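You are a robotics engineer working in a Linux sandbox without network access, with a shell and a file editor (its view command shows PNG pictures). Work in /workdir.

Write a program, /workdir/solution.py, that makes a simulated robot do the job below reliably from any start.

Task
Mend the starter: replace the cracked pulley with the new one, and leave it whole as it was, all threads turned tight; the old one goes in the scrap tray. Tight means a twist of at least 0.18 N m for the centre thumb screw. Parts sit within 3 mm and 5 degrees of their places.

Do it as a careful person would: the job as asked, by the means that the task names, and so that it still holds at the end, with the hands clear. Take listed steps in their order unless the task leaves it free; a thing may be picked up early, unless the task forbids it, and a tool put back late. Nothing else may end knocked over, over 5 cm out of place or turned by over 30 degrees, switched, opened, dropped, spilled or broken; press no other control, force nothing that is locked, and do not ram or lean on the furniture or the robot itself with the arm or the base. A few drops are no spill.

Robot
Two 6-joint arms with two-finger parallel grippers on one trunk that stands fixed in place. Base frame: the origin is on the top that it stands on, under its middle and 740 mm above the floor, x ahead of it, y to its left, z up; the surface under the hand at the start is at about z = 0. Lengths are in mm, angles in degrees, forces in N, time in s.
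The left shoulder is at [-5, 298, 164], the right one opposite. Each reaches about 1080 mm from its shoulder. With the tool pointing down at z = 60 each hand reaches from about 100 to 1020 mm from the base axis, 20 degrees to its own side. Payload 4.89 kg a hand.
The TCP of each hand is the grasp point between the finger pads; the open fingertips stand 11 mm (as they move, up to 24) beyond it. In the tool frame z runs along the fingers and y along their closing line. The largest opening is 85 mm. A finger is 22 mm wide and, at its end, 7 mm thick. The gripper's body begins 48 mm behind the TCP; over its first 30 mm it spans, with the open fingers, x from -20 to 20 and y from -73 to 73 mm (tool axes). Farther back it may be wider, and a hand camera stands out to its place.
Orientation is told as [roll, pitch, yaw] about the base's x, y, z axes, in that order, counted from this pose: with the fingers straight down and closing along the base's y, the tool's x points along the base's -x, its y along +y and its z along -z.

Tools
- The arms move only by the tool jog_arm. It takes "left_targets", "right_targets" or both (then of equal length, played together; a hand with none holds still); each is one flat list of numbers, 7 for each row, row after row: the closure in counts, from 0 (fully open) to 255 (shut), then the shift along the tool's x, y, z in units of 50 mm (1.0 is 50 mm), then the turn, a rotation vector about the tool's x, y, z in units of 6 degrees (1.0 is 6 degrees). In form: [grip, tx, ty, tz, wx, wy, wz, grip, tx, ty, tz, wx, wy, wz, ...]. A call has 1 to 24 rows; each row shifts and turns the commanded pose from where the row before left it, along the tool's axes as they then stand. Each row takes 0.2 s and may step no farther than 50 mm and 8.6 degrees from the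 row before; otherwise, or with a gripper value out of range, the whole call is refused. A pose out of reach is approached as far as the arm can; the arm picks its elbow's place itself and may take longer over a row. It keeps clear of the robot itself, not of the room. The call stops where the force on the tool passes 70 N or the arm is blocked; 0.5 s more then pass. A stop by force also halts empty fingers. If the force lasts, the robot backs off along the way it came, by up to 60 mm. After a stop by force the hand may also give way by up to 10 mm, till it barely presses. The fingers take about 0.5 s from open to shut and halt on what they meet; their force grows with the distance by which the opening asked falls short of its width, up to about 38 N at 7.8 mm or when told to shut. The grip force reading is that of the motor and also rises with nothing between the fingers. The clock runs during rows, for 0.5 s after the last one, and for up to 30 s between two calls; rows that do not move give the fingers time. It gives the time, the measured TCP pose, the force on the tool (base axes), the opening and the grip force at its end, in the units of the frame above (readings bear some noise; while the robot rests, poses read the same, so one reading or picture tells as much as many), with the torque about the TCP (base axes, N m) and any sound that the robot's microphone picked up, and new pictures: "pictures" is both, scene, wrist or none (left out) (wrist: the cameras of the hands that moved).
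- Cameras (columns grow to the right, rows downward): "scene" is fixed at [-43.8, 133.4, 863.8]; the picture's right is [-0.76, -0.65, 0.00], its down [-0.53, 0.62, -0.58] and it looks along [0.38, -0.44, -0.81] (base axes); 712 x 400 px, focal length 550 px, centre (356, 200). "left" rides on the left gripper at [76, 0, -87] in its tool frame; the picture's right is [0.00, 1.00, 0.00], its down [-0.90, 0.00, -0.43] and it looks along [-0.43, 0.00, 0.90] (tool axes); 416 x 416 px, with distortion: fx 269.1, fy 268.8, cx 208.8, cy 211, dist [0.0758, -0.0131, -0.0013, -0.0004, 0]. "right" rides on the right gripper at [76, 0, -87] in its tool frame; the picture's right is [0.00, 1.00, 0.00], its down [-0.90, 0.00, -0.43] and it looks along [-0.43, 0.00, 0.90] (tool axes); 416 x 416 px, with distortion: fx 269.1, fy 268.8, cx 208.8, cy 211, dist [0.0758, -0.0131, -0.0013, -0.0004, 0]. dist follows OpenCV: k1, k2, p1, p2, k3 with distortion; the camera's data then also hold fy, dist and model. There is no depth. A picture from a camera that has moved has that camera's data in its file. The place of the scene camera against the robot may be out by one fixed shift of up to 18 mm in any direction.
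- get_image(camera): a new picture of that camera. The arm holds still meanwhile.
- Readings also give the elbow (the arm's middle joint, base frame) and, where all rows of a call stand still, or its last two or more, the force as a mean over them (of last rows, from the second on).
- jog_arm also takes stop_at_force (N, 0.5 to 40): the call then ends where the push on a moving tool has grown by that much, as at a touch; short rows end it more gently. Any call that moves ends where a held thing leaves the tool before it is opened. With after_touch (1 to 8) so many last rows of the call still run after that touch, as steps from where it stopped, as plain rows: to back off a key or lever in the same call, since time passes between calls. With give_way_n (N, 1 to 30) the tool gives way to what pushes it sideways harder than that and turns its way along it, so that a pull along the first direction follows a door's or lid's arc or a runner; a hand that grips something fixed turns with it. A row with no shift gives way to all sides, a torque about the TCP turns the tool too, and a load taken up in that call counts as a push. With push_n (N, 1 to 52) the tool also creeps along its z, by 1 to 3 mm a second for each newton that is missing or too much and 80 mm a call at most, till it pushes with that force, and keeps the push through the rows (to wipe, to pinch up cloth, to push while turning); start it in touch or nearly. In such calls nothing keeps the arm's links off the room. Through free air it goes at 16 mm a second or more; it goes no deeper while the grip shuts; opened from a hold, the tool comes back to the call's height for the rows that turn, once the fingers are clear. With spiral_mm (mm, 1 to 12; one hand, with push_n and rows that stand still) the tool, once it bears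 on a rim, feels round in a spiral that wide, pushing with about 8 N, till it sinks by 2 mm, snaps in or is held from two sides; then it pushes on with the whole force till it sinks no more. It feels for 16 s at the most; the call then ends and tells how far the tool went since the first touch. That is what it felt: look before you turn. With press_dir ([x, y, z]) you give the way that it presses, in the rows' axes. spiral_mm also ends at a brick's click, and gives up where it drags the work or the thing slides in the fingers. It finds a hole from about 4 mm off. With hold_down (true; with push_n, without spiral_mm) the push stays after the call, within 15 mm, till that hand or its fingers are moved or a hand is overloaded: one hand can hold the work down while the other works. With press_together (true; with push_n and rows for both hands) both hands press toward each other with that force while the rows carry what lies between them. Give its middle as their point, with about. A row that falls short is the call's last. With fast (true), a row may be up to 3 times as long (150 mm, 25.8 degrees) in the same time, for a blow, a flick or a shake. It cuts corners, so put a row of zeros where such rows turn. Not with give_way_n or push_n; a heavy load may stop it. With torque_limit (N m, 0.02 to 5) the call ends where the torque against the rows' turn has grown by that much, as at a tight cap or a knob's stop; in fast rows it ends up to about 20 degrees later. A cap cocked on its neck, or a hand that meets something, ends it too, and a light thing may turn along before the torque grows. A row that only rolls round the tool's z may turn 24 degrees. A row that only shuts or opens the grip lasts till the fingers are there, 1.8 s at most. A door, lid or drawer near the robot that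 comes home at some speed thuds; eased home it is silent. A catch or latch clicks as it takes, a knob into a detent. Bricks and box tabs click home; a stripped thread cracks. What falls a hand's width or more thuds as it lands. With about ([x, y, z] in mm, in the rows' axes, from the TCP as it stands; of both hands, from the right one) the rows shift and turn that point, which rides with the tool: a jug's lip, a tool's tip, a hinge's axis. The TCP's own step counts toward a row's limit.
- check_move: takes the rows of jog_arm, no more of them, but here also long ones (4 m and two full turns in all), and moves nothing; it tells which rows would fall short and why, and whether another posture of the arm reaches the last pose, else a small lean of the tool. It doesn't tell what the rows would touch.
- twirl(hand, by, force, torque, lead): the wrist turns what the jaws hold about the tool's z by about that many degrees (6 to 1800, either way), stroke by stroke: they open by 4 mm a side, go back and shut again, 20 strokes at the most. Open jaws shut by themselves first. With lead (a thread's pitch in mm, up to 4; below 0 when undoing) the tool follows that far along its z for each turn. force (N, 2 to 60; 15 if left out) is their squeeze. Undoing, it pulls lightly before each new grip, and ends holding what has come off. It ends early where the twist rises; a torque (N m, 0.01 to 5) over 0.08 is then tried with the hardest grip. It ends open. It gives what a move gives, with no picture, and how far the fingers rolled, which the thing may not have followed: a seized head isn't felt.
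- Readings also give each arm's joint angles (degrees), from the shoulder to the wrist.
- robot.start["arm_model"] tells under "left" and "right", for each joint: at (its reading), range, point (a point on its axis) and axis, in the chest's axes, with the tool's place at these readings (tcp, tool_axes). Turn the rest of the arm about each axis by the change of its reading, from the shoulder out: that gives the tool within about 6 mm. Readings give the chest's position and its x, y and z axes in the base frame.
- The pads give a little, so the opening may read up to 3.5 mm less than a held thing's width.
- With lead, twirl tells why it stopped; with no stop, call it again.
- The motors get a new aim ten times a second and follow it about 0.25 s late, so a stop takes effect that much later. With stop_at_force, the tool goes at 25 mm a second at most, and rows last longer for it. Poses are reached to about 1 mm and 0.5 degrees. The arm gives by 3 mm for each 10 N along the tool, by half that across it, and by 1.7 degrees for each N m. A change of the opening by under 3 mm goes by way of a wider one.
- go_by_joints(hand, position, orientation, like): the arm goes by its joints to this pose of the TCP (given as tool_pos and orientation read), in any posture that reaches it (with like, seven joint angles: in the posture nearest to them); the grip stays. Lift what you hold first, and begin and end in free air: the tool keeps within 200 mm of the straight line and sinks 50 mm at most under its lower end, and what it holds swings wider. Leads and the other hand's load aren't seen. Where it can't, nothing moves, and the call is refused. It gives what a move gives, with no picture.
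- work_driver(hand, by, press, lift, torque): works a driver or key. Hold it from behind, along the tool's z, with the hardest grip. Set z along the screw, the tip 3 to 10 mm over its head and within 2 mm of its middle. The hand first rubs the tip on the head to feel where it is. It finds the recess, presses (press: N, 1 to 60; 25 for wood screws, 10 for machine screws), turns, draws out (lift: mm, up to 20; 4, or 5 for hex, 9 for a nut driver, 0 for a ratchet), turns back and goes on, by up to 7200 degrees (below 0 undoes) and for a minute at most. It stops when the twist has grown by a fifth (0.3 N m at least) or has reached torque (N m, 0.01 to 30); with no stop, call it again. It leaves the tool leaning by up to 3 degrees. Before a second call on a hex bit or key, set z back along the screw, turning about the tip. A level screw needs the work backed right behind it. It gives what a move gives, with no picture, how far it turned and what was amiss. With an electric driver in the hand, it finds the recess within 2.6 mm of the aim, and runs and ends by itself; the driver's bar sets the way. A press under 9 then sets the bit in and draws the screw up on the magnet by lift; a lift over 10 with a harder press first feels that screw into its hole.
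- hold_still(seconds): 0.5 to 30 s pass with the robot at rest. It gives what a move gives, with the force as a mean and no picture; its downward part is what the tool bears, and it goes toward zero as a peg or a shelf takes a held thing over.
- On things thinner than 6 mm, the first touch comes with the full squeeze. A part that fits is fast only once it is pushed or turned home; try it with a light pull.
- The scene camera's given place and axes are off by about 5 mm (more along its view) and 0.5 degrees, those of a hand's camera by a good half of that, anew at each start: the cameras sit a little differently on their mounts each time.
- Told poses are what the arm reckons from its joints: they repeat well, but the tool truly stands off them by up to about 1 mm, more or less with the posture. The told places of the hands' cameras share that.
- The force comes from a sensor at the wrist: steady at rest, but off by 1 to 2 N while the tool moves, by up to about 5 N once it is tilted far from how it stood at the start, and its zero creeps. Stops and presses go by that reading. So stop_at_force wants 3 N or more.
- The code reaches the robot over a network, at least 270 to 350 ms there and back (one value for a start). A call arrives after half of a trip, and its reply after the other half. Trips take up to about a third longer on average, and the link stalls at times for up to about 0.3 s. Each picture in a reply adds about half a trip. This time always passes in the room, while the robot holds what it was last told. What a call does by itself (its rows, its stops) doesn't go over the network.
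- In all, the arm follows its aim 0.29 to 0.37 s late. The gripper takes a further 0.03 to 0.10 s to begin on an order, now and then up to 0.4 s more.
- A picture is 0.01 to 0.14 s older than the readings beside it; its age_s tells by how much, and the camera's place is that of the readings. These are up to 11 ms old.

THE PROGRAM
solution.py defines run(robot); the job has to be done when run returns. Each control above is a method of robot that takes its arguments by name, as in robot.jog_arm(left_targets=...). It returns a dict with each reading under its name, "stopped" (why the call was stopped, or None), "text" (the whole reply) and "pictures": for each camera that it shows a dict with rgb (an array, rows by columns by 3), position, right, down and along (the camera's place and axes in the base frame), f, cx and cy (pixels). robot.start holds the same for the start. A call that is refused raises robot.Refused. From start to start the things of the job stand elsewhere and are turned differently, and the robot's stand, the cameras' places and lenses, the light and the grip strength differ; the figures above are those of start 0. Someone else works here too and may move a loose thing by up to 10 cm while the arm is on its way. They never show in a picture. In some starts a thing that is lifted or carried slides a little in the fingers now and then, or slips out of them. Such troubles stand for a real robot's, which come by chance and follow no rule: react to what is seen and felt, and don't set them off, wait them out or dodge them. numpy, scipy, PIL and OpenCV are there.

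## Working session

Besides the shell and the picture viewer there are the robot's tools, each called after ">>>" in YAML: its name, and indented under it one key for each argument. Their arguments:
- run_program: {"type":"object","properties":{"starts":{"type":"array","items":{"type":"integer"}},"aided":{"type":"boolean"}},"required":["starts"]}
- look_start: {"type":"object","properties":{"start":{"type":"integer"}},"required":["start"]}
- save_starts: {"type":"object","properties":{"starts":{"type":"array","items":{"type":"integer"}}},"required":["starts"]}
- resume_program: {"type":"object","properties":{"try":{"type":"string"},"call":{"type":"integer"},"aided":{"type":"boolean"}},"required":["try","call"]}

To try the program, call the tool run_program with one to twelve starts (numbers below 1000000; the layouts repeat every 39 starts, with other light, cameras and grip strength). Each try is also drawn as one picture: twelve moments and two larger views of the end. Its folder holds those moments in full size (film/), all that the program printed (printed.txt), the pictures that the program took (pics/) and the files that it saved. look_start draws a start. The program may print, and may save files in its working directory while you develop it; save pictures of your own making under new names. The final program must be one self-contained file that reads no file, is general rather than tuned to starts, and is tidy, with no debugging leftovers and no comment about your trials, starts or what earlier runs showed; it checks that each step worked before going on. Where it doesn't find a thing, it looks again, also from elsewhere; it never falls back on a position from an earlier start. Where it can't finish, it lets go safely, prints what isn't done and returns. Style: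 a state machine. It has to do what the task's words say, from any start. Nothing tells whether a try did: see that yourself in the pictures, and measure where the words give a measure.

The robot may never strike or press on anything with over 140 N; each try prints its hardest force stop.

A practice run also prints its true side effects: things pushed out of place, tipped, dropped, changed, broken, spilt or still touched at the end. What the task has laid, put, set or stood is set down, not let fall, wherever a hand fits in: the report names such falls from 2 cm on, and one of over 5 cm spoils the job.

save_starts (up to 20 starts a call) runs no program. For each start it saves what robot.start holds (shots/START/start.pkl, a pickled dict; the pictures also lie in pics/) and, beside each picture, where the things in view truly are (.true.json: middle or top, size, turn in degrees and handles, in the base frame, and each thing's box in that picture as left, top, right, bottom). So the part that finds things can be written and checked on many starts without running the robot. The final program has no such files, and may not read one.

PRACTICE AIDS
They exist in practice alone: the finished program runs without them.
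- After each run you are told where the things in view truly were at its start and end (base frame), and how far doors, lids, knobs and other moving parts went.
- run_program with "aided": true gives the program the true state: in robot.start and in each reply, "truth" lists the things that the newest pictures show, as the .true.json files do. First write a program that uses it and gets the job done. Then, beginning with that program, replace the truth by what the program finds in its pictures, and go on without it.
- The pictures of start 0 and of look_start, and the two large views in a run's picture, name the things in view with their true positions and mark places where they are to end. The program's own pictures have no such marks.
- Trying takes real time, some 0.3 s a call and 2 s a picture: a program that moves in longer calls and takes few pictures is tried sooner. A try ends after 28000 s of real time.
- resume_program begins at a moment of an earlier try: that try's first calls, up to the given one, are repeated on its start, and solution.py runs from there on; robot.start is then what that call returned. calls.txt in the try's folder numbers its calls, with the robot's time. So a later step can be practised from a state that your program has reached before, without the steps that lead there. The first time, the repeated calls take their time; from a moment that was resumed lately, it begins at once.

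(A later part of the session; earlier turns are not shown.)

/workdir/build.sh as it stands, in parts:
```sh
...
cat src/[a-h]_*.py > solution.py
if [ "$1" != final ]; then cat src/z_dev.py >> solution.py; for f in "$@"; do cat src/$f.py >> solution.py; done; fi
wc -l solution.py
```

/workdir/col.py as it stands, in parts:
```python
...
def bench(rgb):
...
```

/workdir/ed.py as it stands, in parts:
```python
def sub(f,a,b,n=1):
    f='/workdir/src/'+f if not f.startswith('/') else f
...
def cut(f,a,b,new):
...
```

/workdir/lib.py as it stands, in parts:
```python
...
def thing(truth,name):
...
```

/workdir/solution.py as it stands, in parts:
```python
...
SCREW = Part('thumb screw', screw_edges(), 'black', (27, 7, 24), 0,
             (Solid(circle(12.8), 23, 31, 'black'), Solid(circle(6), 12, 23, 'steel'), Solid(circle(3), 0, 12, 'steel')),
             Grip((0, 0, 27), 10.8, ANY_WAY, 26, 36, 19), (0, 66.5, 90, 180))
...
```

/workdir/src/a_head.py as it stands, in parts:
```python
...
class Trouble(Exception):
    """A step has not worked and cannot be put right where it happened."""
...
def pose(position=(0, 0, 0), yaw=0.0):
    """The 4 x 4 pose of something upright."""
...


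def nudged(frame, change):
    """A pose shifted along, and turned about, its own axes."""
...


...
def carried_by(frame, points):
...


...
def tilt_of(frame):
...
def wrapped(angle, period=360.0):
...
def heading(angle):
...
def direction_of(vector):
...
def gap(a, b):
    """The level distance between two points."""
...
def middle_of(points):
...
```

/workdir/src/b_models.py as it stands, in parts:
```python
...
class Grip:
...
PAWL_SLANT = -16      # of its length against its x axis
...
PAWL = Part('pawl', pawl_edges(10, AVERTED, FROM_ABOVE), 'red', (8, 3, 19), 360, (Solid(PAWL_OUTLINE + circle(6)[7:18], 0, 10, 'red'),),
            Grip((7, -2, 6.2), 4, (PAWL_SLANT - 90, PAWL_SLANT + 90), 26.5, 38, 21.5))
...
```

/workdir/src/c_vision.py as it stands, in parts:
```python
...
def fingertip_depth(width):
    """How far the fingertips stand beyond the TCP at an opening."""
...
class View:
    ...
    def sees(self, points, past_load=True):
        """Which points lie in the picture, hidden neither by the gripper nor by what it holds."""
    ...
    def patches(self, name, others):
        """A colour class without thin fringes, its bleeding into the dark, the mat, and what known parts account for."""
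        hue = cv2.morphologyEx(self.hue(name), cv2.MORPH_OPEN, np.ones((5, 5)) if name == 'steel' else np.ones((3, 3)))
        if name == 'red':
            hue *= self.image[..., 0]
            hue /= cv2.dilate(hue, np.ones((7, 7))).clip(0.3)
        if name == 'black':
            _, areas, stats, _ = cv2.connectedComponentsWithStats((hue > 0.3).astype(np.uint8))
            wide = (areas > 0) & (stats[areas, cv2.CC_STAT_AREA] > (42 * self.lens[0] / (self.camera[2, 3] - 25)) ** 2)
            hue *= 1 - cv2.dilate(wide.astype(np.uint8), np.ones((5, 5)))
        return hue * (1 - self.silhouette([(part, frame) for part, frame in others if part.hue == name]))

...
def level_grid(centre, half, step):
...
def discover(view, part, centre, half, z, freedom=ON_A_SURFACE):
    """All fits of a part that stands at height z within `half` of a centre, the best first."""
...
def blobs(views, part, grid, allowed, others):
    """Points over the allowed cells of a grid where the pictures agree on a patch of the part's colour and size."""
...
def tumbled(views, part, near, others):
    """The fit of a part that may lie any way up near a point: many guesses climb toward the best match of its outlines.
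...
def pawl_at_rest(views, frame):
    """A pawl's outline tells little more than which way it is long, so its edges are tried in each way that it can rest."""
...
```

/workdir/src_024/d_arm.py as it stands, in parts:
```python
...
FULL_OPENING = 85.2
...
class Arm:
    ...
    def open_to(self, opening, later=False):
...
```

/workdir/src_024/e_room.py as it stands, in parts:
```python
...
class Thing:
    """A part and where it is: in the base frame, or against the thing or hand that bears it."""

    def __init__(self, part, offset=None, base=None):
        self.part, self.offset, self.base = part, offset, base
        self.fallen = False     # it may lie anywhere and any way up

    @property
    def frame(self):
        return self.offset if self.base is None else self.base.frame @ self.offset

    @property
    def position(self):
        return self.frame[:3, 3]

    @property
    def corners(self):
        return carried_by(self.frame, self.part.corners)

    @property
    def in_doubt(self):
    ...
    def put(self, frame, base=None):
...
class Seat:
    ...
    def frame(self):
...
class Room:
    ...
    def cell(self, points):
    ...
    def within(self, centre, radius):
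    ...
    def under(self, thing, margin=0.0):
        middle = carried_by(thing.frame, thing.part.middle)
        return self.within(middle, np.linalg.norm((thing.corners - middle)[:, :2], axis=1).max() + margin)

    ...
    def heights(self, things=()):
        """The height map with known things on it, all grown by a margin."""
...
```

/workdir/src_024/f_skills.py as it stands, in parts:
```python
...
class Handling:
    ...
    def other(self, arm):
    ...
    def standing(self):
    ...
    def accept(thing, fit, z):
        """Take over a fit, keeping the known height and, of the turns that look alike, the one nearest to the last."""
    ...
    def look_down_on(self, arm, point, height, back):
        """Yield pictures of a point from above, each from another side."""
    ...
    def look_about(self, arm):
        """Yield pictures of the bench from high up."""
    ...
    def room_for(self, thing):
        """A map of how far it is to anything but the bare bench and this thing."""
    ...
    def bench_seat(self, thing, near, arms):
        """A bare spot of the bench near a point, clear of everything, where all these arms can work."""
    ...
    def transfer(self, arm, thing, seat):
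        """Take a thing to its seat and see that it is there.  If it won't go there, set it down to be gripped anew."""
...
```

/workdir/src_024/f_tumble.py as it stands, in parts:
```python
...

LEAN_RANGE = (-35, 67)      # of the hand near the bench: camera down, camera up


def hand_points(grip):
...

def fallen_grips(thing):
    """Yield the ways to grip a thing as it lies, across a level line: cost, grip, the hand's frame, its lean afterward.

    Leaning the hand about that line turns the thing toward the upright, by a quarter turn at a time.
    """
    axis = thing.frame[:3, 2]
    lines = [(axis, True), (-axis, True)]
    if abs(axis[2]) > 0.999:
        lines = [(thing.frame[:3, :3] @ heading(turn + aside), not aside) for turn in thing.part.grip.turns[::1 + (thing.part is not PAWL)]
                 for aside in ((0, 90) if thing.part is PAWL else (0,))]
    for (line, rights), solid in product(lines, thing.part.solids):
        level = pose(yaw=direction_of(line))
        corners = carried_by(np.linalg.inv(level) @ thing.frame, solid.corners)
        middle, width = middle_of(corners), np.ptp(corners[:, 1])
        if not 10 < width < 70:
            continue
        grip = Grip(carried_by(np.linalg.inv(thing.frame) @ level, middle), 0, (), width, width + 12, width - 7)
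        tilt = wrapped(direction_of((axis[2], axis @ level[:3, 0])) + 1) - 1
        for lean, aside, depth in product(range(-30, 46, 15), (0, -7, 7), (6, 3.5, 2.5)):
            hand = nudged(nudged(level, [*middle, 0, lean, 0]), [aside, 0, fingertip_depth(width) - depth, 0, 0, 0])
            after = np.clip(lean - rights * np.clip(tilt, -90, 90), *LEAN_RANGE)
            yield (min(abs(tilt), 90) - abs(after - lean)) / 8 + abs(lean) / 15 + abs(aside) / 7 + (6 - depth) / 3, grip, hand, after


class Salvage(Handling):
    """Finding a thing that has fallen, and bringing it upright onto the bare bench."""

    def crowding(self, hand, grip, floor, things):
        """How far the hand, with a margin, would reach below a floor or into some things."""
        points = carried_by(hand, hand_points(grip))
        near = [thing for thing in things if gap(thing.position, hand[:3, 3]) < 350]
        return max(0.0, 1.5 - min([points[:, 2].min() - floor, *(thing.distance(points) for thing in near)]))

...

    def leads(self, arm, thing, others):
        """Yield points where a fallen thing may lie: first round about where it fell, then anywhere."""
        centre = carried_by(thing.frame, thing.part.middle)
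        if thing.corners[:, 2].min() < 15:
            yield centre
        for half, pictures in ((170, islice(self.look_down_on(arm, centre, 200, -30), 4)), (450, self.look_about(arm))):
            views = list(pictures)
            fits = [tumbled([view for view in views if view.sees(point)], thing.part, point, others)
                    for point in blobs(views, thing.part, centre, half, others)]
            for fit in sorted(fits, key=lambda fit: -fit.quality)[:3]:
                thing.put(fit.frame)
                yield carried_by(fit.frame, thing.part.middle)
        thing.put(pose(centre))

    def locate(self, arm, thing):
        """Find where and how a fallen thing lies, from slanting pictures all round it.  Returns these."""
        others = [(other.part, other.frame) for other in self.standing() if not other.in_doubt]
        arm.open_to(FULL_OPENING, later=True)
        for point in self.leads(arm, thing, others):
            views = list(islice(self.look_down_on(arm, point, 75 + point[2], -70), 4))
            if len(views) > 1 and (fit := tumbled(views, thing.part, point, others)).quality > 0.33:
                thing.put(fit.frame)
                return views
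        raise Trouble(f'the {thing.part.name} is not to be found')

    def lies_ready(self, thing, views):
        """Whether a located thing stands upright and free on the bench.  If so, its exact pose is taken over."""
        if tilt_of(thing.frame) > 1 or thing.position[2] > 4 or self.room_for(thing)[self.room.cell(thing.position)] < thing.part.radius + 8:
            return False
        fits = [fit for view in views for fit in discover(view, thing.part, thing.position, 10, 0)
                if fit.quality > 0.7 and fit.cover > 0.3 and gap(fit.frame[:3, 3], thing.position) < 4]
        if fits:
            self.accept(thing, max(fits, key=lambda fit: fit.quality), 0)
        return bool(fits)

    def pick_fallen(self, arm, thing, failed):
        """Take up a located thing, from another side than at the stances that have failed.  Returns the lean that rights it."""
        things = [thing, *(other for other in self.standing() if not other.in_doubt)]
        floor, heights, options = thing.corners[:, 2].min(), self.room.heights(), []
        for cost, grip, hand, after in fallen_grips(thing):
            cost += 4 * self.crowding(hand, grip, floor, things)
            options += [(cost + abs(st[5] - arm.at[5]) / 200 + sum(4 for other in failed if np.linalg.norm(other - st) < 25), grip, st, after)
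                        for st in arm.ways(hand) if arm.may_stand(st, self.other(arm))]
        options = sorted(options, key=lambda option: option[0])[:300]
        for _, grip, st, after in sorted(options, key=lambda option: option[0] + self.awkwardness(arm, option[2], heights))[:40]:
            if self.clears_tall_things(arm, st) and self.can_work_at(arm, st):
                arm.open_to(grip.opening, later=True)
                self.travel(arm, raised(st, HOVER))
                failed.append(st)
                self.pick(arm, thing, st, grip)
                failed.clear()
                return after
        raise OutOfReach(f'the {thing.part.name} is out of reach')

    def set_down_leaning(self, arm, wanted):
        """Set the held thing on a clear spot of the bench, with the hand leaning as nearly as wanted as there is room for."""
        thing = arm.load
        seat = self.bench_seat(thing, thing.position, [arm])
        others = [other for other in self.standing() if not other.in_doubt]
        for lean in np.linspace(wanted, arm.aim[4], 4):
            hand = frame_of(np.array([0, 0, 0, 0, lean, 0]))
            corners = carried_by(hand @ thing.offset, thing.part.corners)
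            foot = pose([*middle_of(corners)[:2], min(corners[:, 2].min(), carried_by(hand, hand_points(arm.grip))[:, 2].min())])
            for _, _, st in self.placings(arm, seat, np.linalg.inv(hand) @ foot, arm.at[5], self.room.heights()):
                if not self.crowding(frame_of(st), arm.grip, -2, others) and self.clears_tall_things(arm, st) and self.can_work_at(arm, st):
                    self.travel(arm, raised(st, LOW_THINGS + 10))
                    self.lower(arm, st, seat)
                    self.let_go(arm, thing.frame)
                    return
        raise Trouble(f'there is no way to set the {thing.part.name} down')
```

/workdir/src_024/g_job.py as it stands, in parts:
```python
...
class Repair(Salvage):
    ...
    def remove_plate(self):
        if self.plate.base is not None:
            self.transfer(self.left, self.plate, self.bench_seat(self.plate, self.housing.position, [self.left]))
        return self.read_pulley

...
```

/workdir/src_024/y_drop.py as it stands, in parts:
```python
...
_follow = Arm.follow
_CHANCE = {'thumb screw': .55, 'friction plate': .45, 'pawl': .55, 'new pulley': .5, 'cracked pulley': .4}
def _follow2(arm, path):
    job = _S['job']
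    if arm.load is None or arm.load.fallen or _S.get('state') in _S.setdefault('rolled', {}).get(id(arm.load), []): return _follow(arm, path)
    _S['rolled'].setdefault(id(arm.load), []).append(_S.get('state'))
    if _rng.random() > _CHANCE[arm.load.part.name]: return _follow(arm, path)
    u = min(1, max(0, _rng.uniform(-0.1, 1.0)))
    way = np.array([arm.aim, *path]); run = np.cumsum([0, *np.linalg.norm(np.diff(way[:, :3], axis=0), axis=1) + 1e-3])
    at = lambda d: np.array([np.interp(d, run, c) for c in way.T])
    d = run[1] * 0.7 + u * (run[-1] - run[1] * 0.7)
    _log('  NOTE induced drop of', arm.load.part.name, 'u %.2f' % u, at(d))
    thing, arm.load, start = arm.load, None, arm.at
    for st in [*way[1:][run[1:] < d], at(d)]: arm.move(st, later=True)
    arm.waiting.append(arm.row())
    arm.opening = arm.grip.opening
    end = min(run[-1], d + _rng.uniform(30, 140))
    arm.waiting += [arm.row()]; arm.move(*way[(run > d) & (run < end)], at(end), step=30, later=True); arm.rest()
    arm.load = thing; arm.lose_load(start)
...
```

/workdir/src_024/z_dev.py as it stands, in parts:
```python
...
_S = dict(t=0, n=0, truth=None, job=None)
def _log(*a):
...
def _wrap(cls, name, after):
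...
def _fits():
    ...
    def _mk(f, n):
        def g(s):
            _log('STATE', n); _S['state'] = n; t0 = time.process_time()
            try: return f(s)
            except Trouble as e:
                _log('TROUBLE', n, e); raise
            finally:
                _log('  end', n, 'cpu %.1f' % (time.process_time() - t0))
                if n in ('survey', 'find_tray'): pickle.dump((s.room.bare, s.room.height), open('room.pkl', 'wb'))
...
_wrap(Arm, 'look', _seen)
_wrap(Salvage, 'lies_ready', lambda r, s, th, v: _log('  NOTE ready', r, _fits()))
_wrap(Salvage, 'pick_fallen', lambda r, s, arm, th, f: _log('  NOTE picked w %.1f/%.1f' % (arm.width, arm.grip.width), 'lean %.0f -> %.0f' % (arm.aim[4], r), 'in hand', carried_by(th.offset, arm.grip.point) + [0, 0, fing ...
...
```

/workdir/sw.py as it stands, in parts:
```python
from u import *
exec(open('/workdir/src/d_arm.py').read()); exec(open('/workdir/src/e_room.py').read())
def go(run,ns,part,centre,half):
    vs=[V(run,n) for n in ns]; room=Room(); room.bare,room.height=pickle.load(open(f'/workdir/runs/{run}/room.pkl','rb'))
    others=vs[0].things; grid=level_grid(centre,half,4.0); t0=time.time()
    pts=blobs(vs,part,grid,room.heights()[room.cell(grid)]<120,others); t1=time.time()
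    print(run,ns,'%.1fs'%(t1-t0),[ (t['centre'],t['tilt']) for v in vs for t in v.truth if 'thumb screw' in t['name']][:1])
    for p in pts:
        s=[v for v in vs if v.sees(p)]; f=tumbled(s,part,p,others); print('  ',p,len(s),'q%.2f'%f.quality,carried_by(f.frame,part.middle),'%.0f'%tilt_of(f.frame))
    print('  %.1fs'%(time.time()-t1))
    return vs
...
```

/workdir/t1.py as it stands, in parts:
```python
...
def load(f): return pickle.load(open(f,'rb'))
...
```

View /workdir/v/a.png

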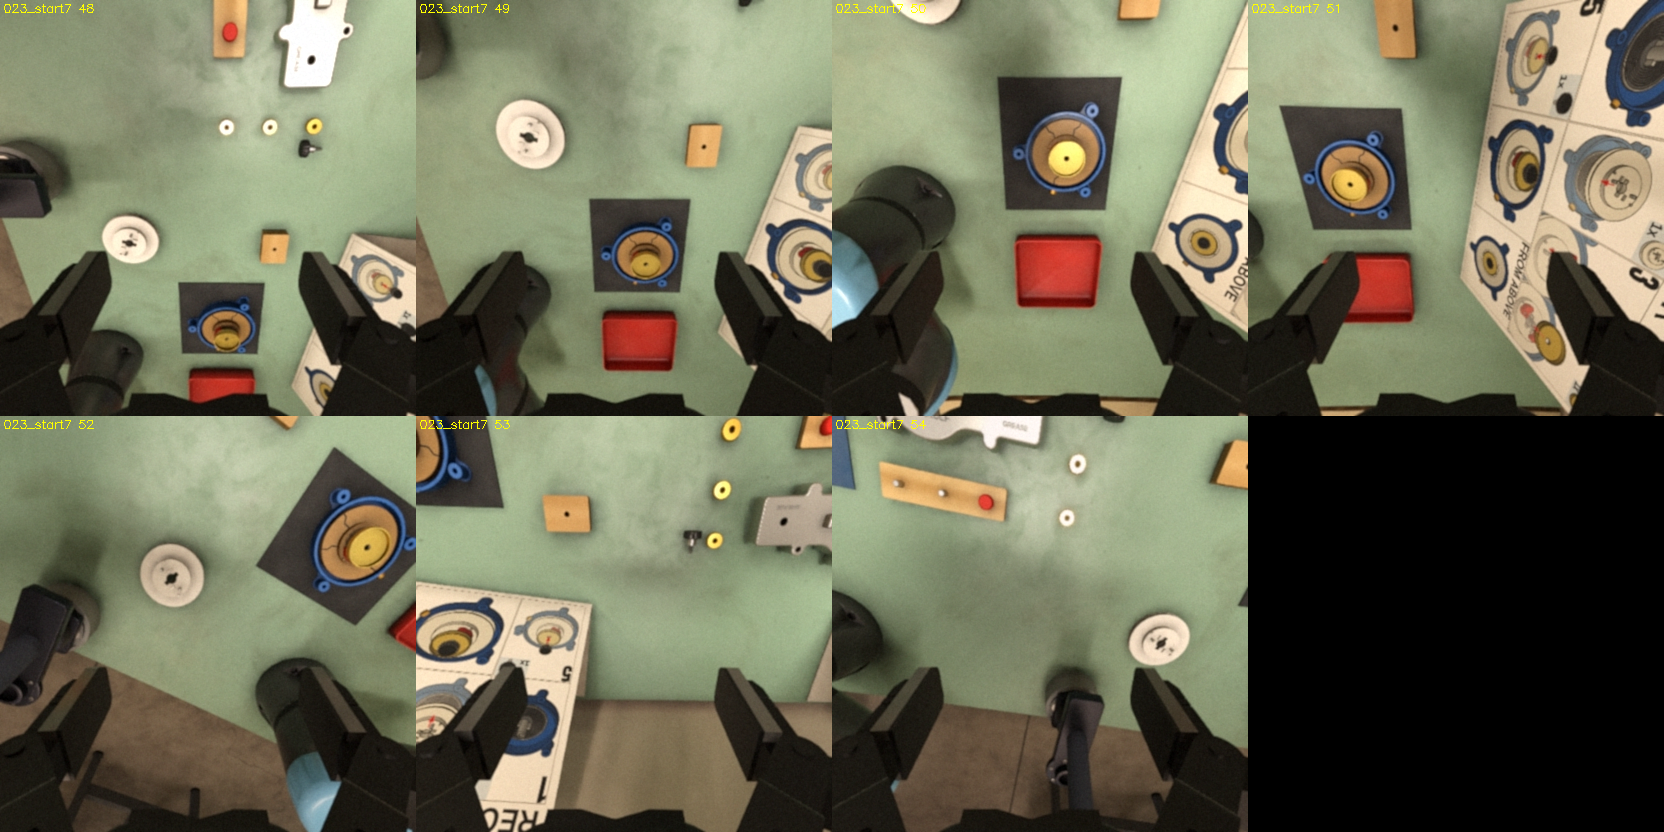

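```bash
cd /workdir && cat > /tmp/e.py <<'E'
import sys; sys.path.insert(0,'/workdir')
from ed import *
sub('c_vision.py',"if name == 'black':","if name in ('black', 'steel'):")
sub('c_vision.py',"its bleeding into the dark, the mat, and what","its bleeding into the dark, wide areas, and what")
cut('f_tumble.py','def fallen_grips','class Salvage','''def fallen_grips(thing):
    """Yield the ways to grip a thing as it lies, across a level line: cost, grip, the hand's frame, its lean afterward.

    Leaning the hand about that line turns the thing toward the upright, by a quarter turn at a time.
    """
    axis = thing.frame[:3, 2]
    if thing.part is PAWL:
        ways = [(direction_of(thing.frame[:3, :3] @ heading(PAWL_SLANT)) + turn, turn % 180 > 0) for turn in (0, 90, 180, 270)]
    else:
        ways = [(direction_of(axis) + turn, True) for turn in range(0, 360, 30 if abs(axis[2]) > 0.999 else 180)]
    for (yaw, rights), solid in product(ways, thing.part.solids):
        level = pose(yaw=yaw)
        corners = carried_by(np.linalg.inv(level) @ thing.frame, solid.corners)
        middle, width = middle_of(corners), np.ptp(corners[:, 1])
        if not 9 < width < 70:
            continue
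        grip = Grip(carried_by(np.linalg.inv(thing.frame) @ level, middle), 0, (), width, 1.1 * width + 7, width - 7)
        tilt = wrapped(direction_of((axis[2], axis @ level[:3, 0])) + 1) - 1
        for lean, aside, depth in product(range(-30, 46, 15), (0, -7, 7), (6, 3.5, 2.5)):
            hand = nudged(nudged(level, [*middle, 0, lean, 0]), [aside, 0, fingertip_depth(width) - depth, 0, 0, 0])
            after = np.clip(lean - rights * np.clip(tilt, -90, 90), *LEAN_RANGE)
            yield (min(tilt_of(thing.frame), 90) - abs(after - lean)) / 8 + abs(lean) / 15 + abs(aside) / 7 + (6 - depth) / 3, grip, hand, after


''')
cut('f_tumble.py','    def leads(','    def pick_fallen','''    def leads(self, arm, thing, others):
        """Yield points where a fallen thing may lie: first round about where it fell, then anywhere."""
        centre, low = thing.middle, self.room.heights() < 30
        if thing.corners[:, 2].min() < 15:
            yield centre
        for half, pictures in ((170, islice(self.look_down_on(arm, centre, 200, -30), 4)), (450, self.look_about(arm))):
            views, grid = list(pictures), level_grid(centre, half, 4.0)
            fits = [tumbled([view for view in views if view.sees(point)], thing.part, point, others)
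                    for point in blobs(views, thing.part, grid, low[self.room.cell(grid)], others)]
            for fit in sorted(fits, key=lambda fit: -fit.quality)[:3]:
                if fit.quality > 0.75 * FOUND:
                    yield carried_by(fit.frame, thing.part.middle)

    def locate(self, arm, thing):
        """Find where and how a fallen thing lies, from slanting pictures all round it.  Returns these."""
        others = [(other.part, other.frame) for other in self.standing() if not other.in_doubt]
        arm.open_to(FULL_OPENING, later=True)
        for point in self.leads(arm, thing, others):
            views = list(islice(self.look_down_on(arm, point, 75 + point[2], -70), 4))
            if len(views) > 1 and (fit := tumbled(views, thing.part, point, others)).quality > FOUND:
                thing.put(pawl_at_rest(views, fit.frame) if thing.part is PAWL else fit.frame)
                return views
        raise Trouble(f'the {thing.part.name} is not to be found')

    def lies_ready(self, thing, views):
        """Whether a located thing stands upright and free on the bench.  If so, its exact pose is taken over."""
        if tilt_of(thing.frame) > 35 or thing.position[2] > 8 or self.room_for(thing)[self.room.cell(thing.middle)] < thing.part.radius + 6:
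            return False
        fits = [fit for view in views for fit in discover(view, thing.part, thing.middle, 12, 0)
                if fit.quality > 0.7 and fit.cover > 0.3 and gap(carried_by(fit.frame, thing.part.middle), thing.middle) < 4]
        if fits:
            self.accept(thing, max(fits, key=lambda fit: fit.quality), 0)
        return bool(fits)

''')
sub('f_tumble.py','camera down, camera up\n','camera down, camera up\nFOUND = 0.38                # the least match of its outlines at which a thing counts as found\n')
sub('f_tumble.py','cost += 4 * self.crowding','cost += 10 * self.crowding')
sub('f_tumble.py','sum(4 for other in failed','sum(8 for other in failed')
sub('f_tumble.py','np.linspace(wanted, arm.aim[4], 4)','np.linspace(wanted, arm.aim[4], 1 + int(abs(wanted - arm.aim[4]) / 7))')
sub('e_room.py','''    @property
    def corners(self):''','''    @property
    def middle(self):
        return carried_by(self.frame, self.part.middle)

    @property
    def corners(self):''')
sub('e_room.py','''        middle = carried_by(thing.frame, thing.part.middle)
        return self.within(middle, np.linalg.norm((thing.corners - middle)[:, :2], axis=1).max() + margin)''','''        return self.within(thing.middle, np.linalg.norm((thing.corners - thing.middle)[:, :2], axis=1).max() + margin)''')
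sub('g_job.py','''        if self.plate.base is not None:
            self.transfer(self.left, self.plate, self.bench_seat(self.plate, self.housing.position, [self.left]))
''','''        """The plate waits beyond the screw stand, out of the pulleys' way."""
        if self.plate.base is not None:
            beyond = self.stand.position + 90 * heading(direction_of(self.stand.position - self.new.position))
            self.transfer(self.left, self.plate, self.bench_seat(self.plate, beyond, [self.left]))
''')
E
python /tmp/e.py; sed -i 's/room.cell(grid)\]<120/room.cell(grid)]<30/' sw.py; python sw.py 48 55
```

```text
023_start0 range(11, 15) 0.2s [([324.0, -241.0, 16.0], 0)]
   [ 324. -240.   29.] 4 q0.48 [ 323.83 -239.4    23.59] 141
   [ 172. -208.   17.] 3 q0.23 [ 163.36 -208.72   22.45] 90
   [ 184. -308.    5.] 4 q0.07 [ 187.95 -304.37   21.51] 43
   [ 300. -444.   29.] 4 q0.25 [ 304.58 -455.24   31.41] 76
   [ 140. -372.   65.] 1 q0.22 [ 123.8  -366.93   47.22] 66
   [ 316. -408.   47.] 4 q0.28 [ 319.33 -409.25   56.41] 140
   [ 224. -276.    5.] 4 q0.07 [ 233.08 -285.35   21.96] 37
   [ 176. -276.    5.] 4 q0.07 [ 156.74 -265.76   26.82] 54
   [ 168. -352.   59.] 2 q0.10 [ 173.77 -354.89   70.37] 37
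   [ 268. -280.   11.] 4 q0.05 [ 258.94 -272.63   27.3 ] 14
  26.1s
023_start7 range(48, 55) 1.2s [([431.0, 43.0, 13.0], 90)]
   [428.  46.  17.] 2 q0.65 [423.95  42.8   15.48] 108
   [ 380. -406.    5.] 3 q0.20 [ 375.09 -402.9    21.7 ] 40
   [  -8. -402.   65.] 1 q0.44 [  -9.33 -397.47   78.38] 55
   [ -52. -430.   11.] 1 q0.37 [ -51.81 -423.57   25.59] 67
   [ 144. -118.   23.] 4 q0.18 [ 145.53 -126.3    21.55] 67
   [ 36. -30.  11.] 4 q0.14 [ 42.16 -26.61  14.47] 66
   [276. 170.  11.] 2 q0.30 [281.3  166.72  24.23] 55
   [ 704. -134.   41.] 1 q0.32 [ 702.85 -102.61   41.27] 52
   [300.  82.  65.] 2 q0.23 [296.63  85.46  53.64] 36
   [ 308. -398.   11.] 4 q0.09 [ 312.83 -385.2    26.13] 23
  17.6s
```

```bash
cd /workdir && cat > /tmp/e.py <<'E'
import sys; sys.path.insert(0,'/workdir')
from ed import *
sub('f_tumble.py','''        if tilt_of(thing.frame) > 35 or thing.position[2] > 8 or self.room_for(thing)[self.room.cell(thing.middle)] < thing.part.radius + 6:
            return False
''','''        upright = abs(thing.middle[2] - thing.part.middle[2]) < 8 and (tilt_of(thing.frame) < 35 or thing.part is SCREW)
        if not upright or self.room_for(thing)[self.room.cell(thing.middle)] < thing.part.radius + 6:
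            return False
''')
sub('y_drop.py','''    if arm.load is None or arm.load.fallen or _S.get('state') in _S.setdefault('rolled', {}).get(id(arm.load), []): return _follow(arm, path)
''','''    if arm.load is None or arm.load.fallen or _S.setdefault('rolled', {}).get(id(arm.load), []).count(_S.get('state')) >= _TIMES: return _follow(arm, path)
''')
sub('y_drop.py','def _follow2','_TIMES = 1\ndef _follow2')
sub('y_drop.py','_CHANCE[arm.load.part.name]','_CHANCE.get(arm.load.part.name, 0)')
sub('z_dev.py',"            _log('STATE', n); ","            if n == _S.get('stop'): _log('  NOTE reached', n); return None\n            _log('STATE', n); ")
sub('z_dev.py',"_wrap(Salvage, 'lies_ready', lambda r, s, th, v: _log('  NOTE ready', r, _fits()))","_wrap(Salvage, 'lies_ready', lambda r, s, th, v: _log('  NOTE ready', r, 'tilt %.0f' % tilt_of(th.frame), _fits()))")
E
python /tmp/e.py
cat > src/y_screw.py <<'E'
_CHANCE = {'thumb screw': 1}; _TIMES = 2; _S['stop'] = 'remove_plate'
E
cat > src/y_pawl.py <<'E'
_CHANCE = {'pawl': 1}; _TIMES = 1; _S['stop'] = 'fit_plate'
E
./build.sh y_drop y_pawl; python -m pyflakes solution.py 2>/dev/null | head
```

```text
1870 solution.py
```

>>> run_program:
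  starts: [0,1,3,4,16,19,23,27]
  aided: true

```text
start 0: the program ran to its end; ended at 602 s after 349 calls; force stops 0; side effects: none; picture: runs/025_start0/film.png
truly, at the start (base frame, mm): recoil starter housing middle [256.0, -400.0, 24.0], turned -75.0 degrees; new pulley middle [173.0, -210.0, 16.0], turned -164.0 degrees; starter pawl middle [247.0, -395.0, 39.0], turned 105.0 degrees; friction plate middle [266.0, -397.0, 47.0], turned -75.0 degrees; centre thumb screw middle [266.0, -397.0, 50.0], turned -75.0 degrees; cracked pulley middle [266.0, -397.0, 28.0], turned -75.0 degrees; scrap top [260.0, -590.0, 4.0], turned -90.0 degrees; case thumb nut middle [379.0, 25.0, 8.0], turned -90.0 degrees; scrap tray middle [260.0, -590.0, 14.0], turned -90.0 degrees; case thumb nut middle [317.0, 25.0, 8.0], turned -90.0 degrees; gear case cover middle [362.0, 177.0, 22.0], turned -90.0 degrees; screw stand middle [345.0, -180.0, 10.0], turned -90.0 degrees; case thumb nut middle [255.0, 25.0, 8.0], turned -90.0 degrees; throttle lockout lever middle [117.0, -1136.0, 10.0], turned -84.0 degrees
truly, at the end (base frame, mm): recoil starter housing middle [256.0, -399.0, 24.0], turned -75.0 degrees; new pulley middle [266.0, -396.0, 28.0], turned 104.0 degrees; starter pawl middle [285.0, -398.0, 39.0], turned -77.0 degrees; starter pawl middle [248.0, -393.0, 39.0], turned 106.0 degrees; centre thumb screw middle [345.0, -179.0, 24.0], turned -125.0 degrees; cracked pulley middle [250.0, -96.0, 16.0], turned -75.0 degrees; scrap top [260.0, -590.0, 4.0], turned -90.0 degrees; scrap tray middle [260.0, -590.0, 14.0], turned -90.0 degrees; screw stand middle [345.0, -180.0, 10.0], turned -90.0 degrees; leaflet middle [536.0,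 -409.0, 133.0], turned -95.0 degrees
fit_pawls: the pawl slipped out of the fingers
fit_pawls: the pawl slipped out of the fingers

start 1: the program ran to its end; ended at 697 s after 523 calls; force stops 0; side effects: none; picture: runs/025_start1/film.png
truly, at the start (base frame, mm): recoil starter housing middle [305.0, -370.0, 24.0], turned -90.0 degrees; new pulley middle [199.0, -144.0, 16.0], turned -171.0 degrees; starter pawl middle [333.0, -377.0, 39.0], turned -90.0 degrees; starter pawl middle [297.0, -363.0, 39.0], turned 90.0 degrees; friction plate middle [315.0, -370.0, 47.0], turned -90.0 degrees; centre thumb screw middle [315.0, -370.0, 50.0], turned -90.0 degrees; cracked pulley middle [315.0, -370.0, 28.0], turned -90.0 degrees; scrap top [310.0, -590.0, 4.0], turned -90.0 degrees; leaflet middle [572.0, -360.0, 133.0], turned -89.0 degrees; scrap tray middle [310.0, -590.0, 14.0], turned -90.0 degrees; case thumb nut middle [367.0, 25.0, 8.0], turned -90.0 degrees; case thumb nut middle [429.0, 25.0, 8.0], turned -90.0 degrees; screw stand middle [395.0, -180.0, 10.0], turned -90.0 degrees; case thumb nut middle [305.0, 25.0, 8.0], turned -90.0 degrees; grease stopper middle [305.0, 135.0, 17.0], turned -90.0 degrees; gear case cover middle [412.0, 177.0, 22.0], turned -90.0 degrees
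truly, at the end (base frame, mm): recoil starter housing middle [305.0, -370.0, 24.0], turned -89.0 degrees; new pulley middle [316.0, -370.0, 28.0], turned -89.0 degrees; starter pawl middle [298.0, -363.0, 39.0], turned 92.0 degrees; starter pawl middle [334.0, -376.0, 39.0], turned -88.0 degrees; friction plate middle [345.0, -90.0, 7.0], turned -90.0 degrees; centre thumb screw middle [395.0, -180.0, 24.0], turned -139.0 degrees; cracked pulley middle [296.0, -210.0, 16.0], turned -90.0 degrees; scrap top [310.0, -590.0, 4.0], turned -90.0 degrees; screw stand middle [395.0, -180.0, 10.0], turned -90.0 degrees; leaflet middle [572.0, -360.0, 133.0], turned -89.0 degrees; scrap tray middle [310.0, -590.0, 14.0], turned -90.0 degrees
fit_pawls: the pawl slipped out of the fingers
fit_pawls: the pawl slipped out of the fingers

start 3: the program ran to its end; ended at 712 s after 407 calls; force stops 0; side effects: none; picture: runs/025_start3/film.png
truly, at the start (base frame, mm): recoil starter housing middle [205.0, -420.0, 24.0], turned -90.0 degrees; new pulley middle [148.0, -214.0, 16.0], turned 28.0 degrees; starter pawl middle [233.0, -427.0, 39.0], turned -90.0 degrees; friction plate middle [215.0, -420.0, 47.0], turned -90.0 degrees; centre thumb screw middle [215.0, -420.0, 50.0], turned -90.0 degrees; cracked pulley middle [215.0, -420.0, 28.0], turned -90.0 degrees; scrap top [210.0, -640.0, 4.0], turned -90.0 degrees; case thumb nut middle [329.0, -25.0, 8.0], turned -90.0 degrees; screw stand middle [295.0, -230.0, 10.0], turned -90.0 degrees; gear case cover middle [312.0, 127.0, 22.0], turned -90.0 degrees; scrap tray middle [210.0, -640.0, 14.0], turned -90.0 degrees; upper handle shell middle [223.0, -1218.0, 7.0], turned -86.0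 degrees; leaflet middle [461.0, -423.0, 133.0], turned -84.0 degrees
truly, at the end (base frame, mm): recoil starter housing middle [206.0, -420.0, 24.0], turned -91.0 degrees; new pulley middle [216.0, -420.0, 28.0], turned -91.0 degrees; starter pawl middle [234.0, -427.0, 39.0], turned -91.0 degrees; starter pawl middle [199.0, -413.0, 39.0], turned 89.0 degrees; friction plate middle [285.0, -110.0, 7.0], turned -91.0 degrees; centre thumb screw middle [295.0, -230.0, 24.0], turned -129.0 degrees; scrap top [210.0, -640.0, 4.0], turned -90.0 degrees; screw stand middle [295.0, -230.0, 10.0], turned -90.0 degrees; scrap tray middle [210.0, -640.0, 14.0], turned -90.0 degrees; leaflet middle [461.0, -423.0, 133.0], turned -84.0 degrees; case thumb nut middle [329.0, -25.0, 8.0], turned -90.0 degrees
fit_pawls: the pawl slipped out of the fingers
right_fallen: the fingers met something on their way down
right_fallen: the fingers met something on their way down
fit_pawls: the pawl slipped out of the fingers
fit_pawls: the fingers did not close on the pawl

start 4: the program ran to its end; ended at 767 s after 417 calls; force stops 0; side effects: none; picture: runs/025_start4/film.png
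truly, at the start (base frame, mm): recoil starter housing middle [284.0, -379.0, 24.0], turned -69.0 degrees; new pulley middle [258.0, -155.0, 16.0], turned -65.0 degrees; friction plate middle [293.0, -375.0, 47.0], turned -69.0 degrees; centre thumb screw middle [293.0, -375.0, 50.0], turned -69.0 degrees; cracked pulley middle [293.0, -375.0, 28.0], turned -69.0 degrees; scrap top [310.0, -590.0, 4.0], turned -90.0 degrees; screw stand middle [395.0, -180.0, 10.0], turned -90.0 degrees; case thumb nut middle [429.0, 25.0, 8.0], turned -90.0 degrees; leaflet middle [573.0, -382.0, 133.0], turned -99.0 degrees; scrap tray middle [310.0, -590.0, 14.0], turned -90.0 degrees; gear case cover middle [412.0, 177.0, 22.0], turned -90.0 degrees; pin block middle [305.0, 190.0, 7.0], turned -90.0 degrees
truly, at the end (base frame, mm): recoil starter housing middle [284.0, -379.0, 24.0], turned -69.0 degrees; new pulley middle [293.0, -376.0, 28.0], turned -69.0 degrees; starter pawl middle [274.0, -376.0, 39.0], turned 112.0 degrees; starter pawl middle [312.0, -376.0, 39.0], turned -68.0 degrees; scrap top [310.0, -590.0, 4.0], turned -90.0 degrees; screw stand middle [395.0, -180.0, 10.0], turned -90.0 degrees; scrap tray middle [310.0, -590.0, 14.0], turned -90.0 degrees; leaflet middle [573.0, -382.0, 133.0], turned -99.0 degrees; case thumb nut middle [429.0, 25.0, 8.0], turned -90.0 degrees
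fit_pulley: the new pulley slipped out of the fingers
right_fallen: the new pulley slipped out of the fingers
fit_pawls: the pawl slipped out of the fingers
fit_pawls: the pawl slipped out of the fingers

start 16: the program ran to its end; ended at 1023 s after 535 calls; force stops 0; side effects: none; picture: runs/025_start16/film.png
truly, at the start (base frame, mm): recoil starter housing middle [262.0, -284.0, 24.0], turned -83.0 degrees; new pulley middle [197.0, -118.0, 16.0], turned 89.0 degrees; starter pawl middle [253.0, -278.0, 39.0], turned 97.0 degrees; friction plate middle [272.0, -282.0, 47.0], turned -83.0 degrees; centre thumb screw middle [272.0, -282.0, 50.0], turned -83.0 degrees; cracked pulley middle [272.0, -282.0, 28.0], turned -83.0 degrees; screw stand middle [345.0, -80.0, 10.0], turned -90.0 degrees; case thumb nut middle [379.0, 125.0, 8.0], turned -90.0 degrees; case thumb nut middle [317.0, 125.0, 8.0], turned -90.0 degrees; case thumb nut middle [255.0, 125.0, 8.0], turned -90.0 degrees; leaflet middle [530.0, -389.0, 133.0], turned -76.0 degrees; upper handle shell middle [273.0, -1068.0, 7.0], turned -86.0 degrees; scrap tray middle [260.0, -490.0, 14.0], turned -90.0 degrees; throttle lockout lever middle [118.0, -1036.0, 10.0], turned -84.0 degrees; gear case cover middle [362.0, 277.0, 22.0], turned -90.0 degrees
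truly, at the end (base frame, mm): recoil starter housing middle [262.0, -283.0, 24.0], turned -83.0 degrees; new pulley middle [273.0, -282.0, 28.0], turned 97.0 degrees; starter pawl middle [316.0, -101.0, 5.0], turned -87.0 degrees; starter pawl middle [236.0, 11.0, 27.0], turned 90.0 degrees; friction plate middle [439.0, -46.0, 7.0], turned -90.0 degrees; centre thumb screw middle [346.0, -79.0, 24.0], turned -140.0 degrees; cracked pulley middle [254.0, 4.0, 16.0], turned -89.0 degrees; scrap top [260.0, -490.0, 4.0], turned -90.0 degrees; screw stand middle [345.0, -80.0, 10.0], turned -90.0 degrees; case thumb nut middle [317.0, 125.0, 8.0], turned -90.0 degrees; case thumb nut middle [255.0, 125.0, 8.0], turned -90.0 degrees; case thumb nut middle [379.0, 125.0, 8.0], turned -90.0 degrees; leaflet middle [530.0, -389.0, 133.0], turned -76.0 degrees; gear case cover middle [362.0, 277.0, 22.0], turned -90.0 degrees; scrap tray middle [260.0, -490.0, 14.0], turned -90.0 degrees
fit_pawls: the pawl slipped out of the fingers
right_fallen: the fingers met something on their way down
right_fallen: the fingers met something on their way down
find_fallen: the pawl is not to be found
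right_fallen: the fingers met something on their way down
right_fallen: the fingers met something on their way down
find_fallen: the pawl is not to be found
right_fallen: the fingers met something on their way down
find_fallen: the pawl is not to be found
right_fallen: the fingers met something on their way down
Not done: fitting the pawls; closing the starter and tightening its screw; putting the old pulley in the scrap tray

start 19: the program ran to its end; ended at 597 s after 321 calls; force stops 0; side effects: none; picture: runs/025_start19/film.png
truly, at the start (base frame, mm): recoil starter housing middle [303.0, -355.0, 24.0], turned -100.0 degrees; new pulley middle [253.0, -63.0, 16.0], turned 173.0 degrees; friction plate middle [313.0, -357.0, 47.0], turned -100.0 degrees; centre thumb screw middle [313.0, -357.0, 50.0], turned -100.0 degrees; cracked pulley middle [313.0, -357.0, 28.0], turned -100.0 degrees; scrap top [310.0, -590.0, 4.0], turned -90.0 degrees; scrap tray middle [310.0, -590.0, 14.0], turned -90.0 degrees; case thumb nut middle [367.0, 25.0, 8.0], turned -90.0 degrees; case thumb nut middle [429.0, 25.0, 8.0], turned -90.0 degrees; screw stand middle [395.0, -180.0, 10.0], turned -90.0 degrees; case thumb nut middle [305.0, 25.0, 8.0], turned -90.0 degrees; leaflet middle [587.0, -309.0, 133.0], turned -100.0 degrees; grease stopper middle [305.0, 135.0, 17.0], turned -90.0 degrees; gear case cover middle [412.0, 177.0, 22.0], turned -90.0 degrees; dowel pin middle [305.0, 190.0, 16.0], turned -90.0 degrees; pin block middle [305.0, 190.0, 7.0], turned -90.0 degrees
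truly, at the end (base frame, mm): recoil starter housing middle [303.0, -355.0, 24.0], turned -100.0 degrees; new pulley middle [312.0, -357.0, 28.0], turned 80.0 degrees; starter pawl middle [328.0, -367.0, 39.0], turned -100.0 degrees; starter pawl middle [295.0, -347.0, 39.0], turned 81.0 degrees; friction plate middle [300.0, -215.0, 7.0], turned -105.0 degrees; cracked pulley middle [210.0, -175.0, 16.0], turned -106.0 degrees; scrap top [310.0, -590.0, 4.0], turned -90.0 degrees; screw stand middle [395.0, -180.0, 10.0], turned -90.0 degrees; scrap tray middle [310.0, -590.0, 14.0], turned -90.0 degrees; leaflet middle [587.0, -309.0, 133.0], turned -100.0 degrees; case thumb nut middle [305.0, 25.0, 8.0], turned -90.0 degrees; case thumb nut middle [367.0, 25.0, 8.0], turned -90.0 degrees; case thumb nut middle [429.0, 25.0, 8.0], turned -90.0 degrees
fit_pawls: the pawl slipped out of the fingers
fit_pawls: the pawl slipped out of the fingers

start 23: the program ran to its end; ended at 564 s after 298 calls; force stops 0; side effects: none; picture: runs/025_start23/film.png
truly, at the start (base frame, mm): recoil starter housing middle [305.0, -320.0, 24.0], turned -90.0 degrees; new pulley middle [156.0, -158.0, 16.0], turned 66.0 degrees; starter pawl middle [332.0, -327.0, 39.0], turned -90.0 degrees; starter pawl middle [297.0, -313.0, 39.0], turned 90.0 degrees; friction plate middle [315.0, -320.0, 47.0], turned -90.0 degrees; centre thumb screw middle [315.0, -320.0, 50.0], turned -90.0 degrees; cracked pulley middle [315.0, -320.0, 28.0], turned -90.0 degrees; scrap top [310.0, -540.0, 4.0], turned -90.0 degrees; screw stand middle [395.0, -130.0, 10.0], turned -90.0 degrees; case thumb nut middle [429.0, 75.0, 8.0], turned -90.0 degrees; case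 thumb nut middle [367.0, 75.0, 8.0], turned -90.0 degrees; case thumb nut middle [305.0, 75.0, 8.0], turned -90.0 degrees; scrap tray middle [310.0, -540.0, 14.0], turned -90.0 degrees; leaflet middle [572.0, -368.0, 133.0], turned -83.0 degrees; gear case cover middle [412.0, 227.0, 22.0], turned -90.0 degrees
truly, at the end (base frame, mm): recoil starter housing middle [305.0, -319.0, 24.0], turned -90.0 degrees; new pulley middle [315.0, -319.0, 28.0], turned 89.0 degrees; starter pawl middle [297.0, -312.0, 39.0], turned 89.0 degrees; starter pawl middle [332.0, -325.0, 39.0], turned -91.0 degrees; cracked pulley middle [280.0, -148.0, 16.0], turned -90.0 degrees; scrap top [310.0, -540.0, 4.0], turned -90.0 degrees; leaflet middle [572.0, -368.0, 133.0], turned -83.0 degrees; scrap tray middle [310.0, -540.0, 14.0], turned -90.0 degrees; case thumb nut middle [429.0, 75.0, 8.0], turned -90.0 degrees
fit_pawls: the pawl slipped out of the fingers
fit_pawls: the pawl slipped out of the fingers

start 27: the program ran to its end; ended at 992 s after 526 calls; force stops 1, the hardest at 70 N; side effects: none; picture: runs/025_start27/film.png
truly, at the start (base frame, mm): recoil starter housing middle [309.0, -349.0, 24.0], turned -102.0 degrees; new pulley middle [248.0, -163.0, 16.0], turned -87.0 degrees; starter pawl middle [303.0, -340.0, 39.0], turned 78.0 degrees; friction plate middle [319.0, -350.0, 47.0], turned -102.0 degrees; centre thumb screw middle [319.0, -350.0, 50.0], turned -102.0 degrees; cracked pulley middle [319.0, -350.0, 28.0], turned -102.0 degrees; scrap top [310.0, -590.0, 4.0], turned -90.0 degrees; leaflet middle [549.0, -391.0, 133.0], turned -95.0 degrees; scrap tray middle [310.0, -590.0, 14.0], turned -90.0 degrees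; case thumb nut middle [429.0, 25.0, 8.0], turned -90.0 degrees; screw stand middle [395.0, -180.0, 10.0], turned -90.0 degrees; case thumb nut middle [367.0, 25.0, 8.0], turned -90.0 degrees; gear case cover middle [412.0, 177.0, 22.0], turned -90.0 degrees
truly, at the end (base frame, mm): recoil starter housing middle [310.0, -349.0, 24.0], turned -101.0 degrees; new pulley middle [320.0, -351.0, 28.0], turned -101.0 degrees; starter pawl middle [336.0, -362.0, 39.0], turned -101.0 degrees; starter pawl middle [304.0, -341.0, 39.0], turned 79.0 degrees; cracked pulley middle [220.0, -36.0, 16.0], turned -105.0 degrees; scrap top [310.0, -590.0, 4.0], turned -90.0 degrees; screw stand middle [395.0, -180.0, 10.0], turned -90.0 degrees; leaflet middle [549.0, -391.0, 133.0], turned -95.0 degrees; scrap tray middle [310.0, -590.0, 14.0], turned -90.0 degrees
fit_pawls: the pawl slipped out of the fingers
right_fallen: the fingers did not close on the pawl
right_fallen: the fingers did not close on the pawl
right_fallen: the pawl slipped out of the fingers
fit_pawls: the pawl slipped out of the fingers
```

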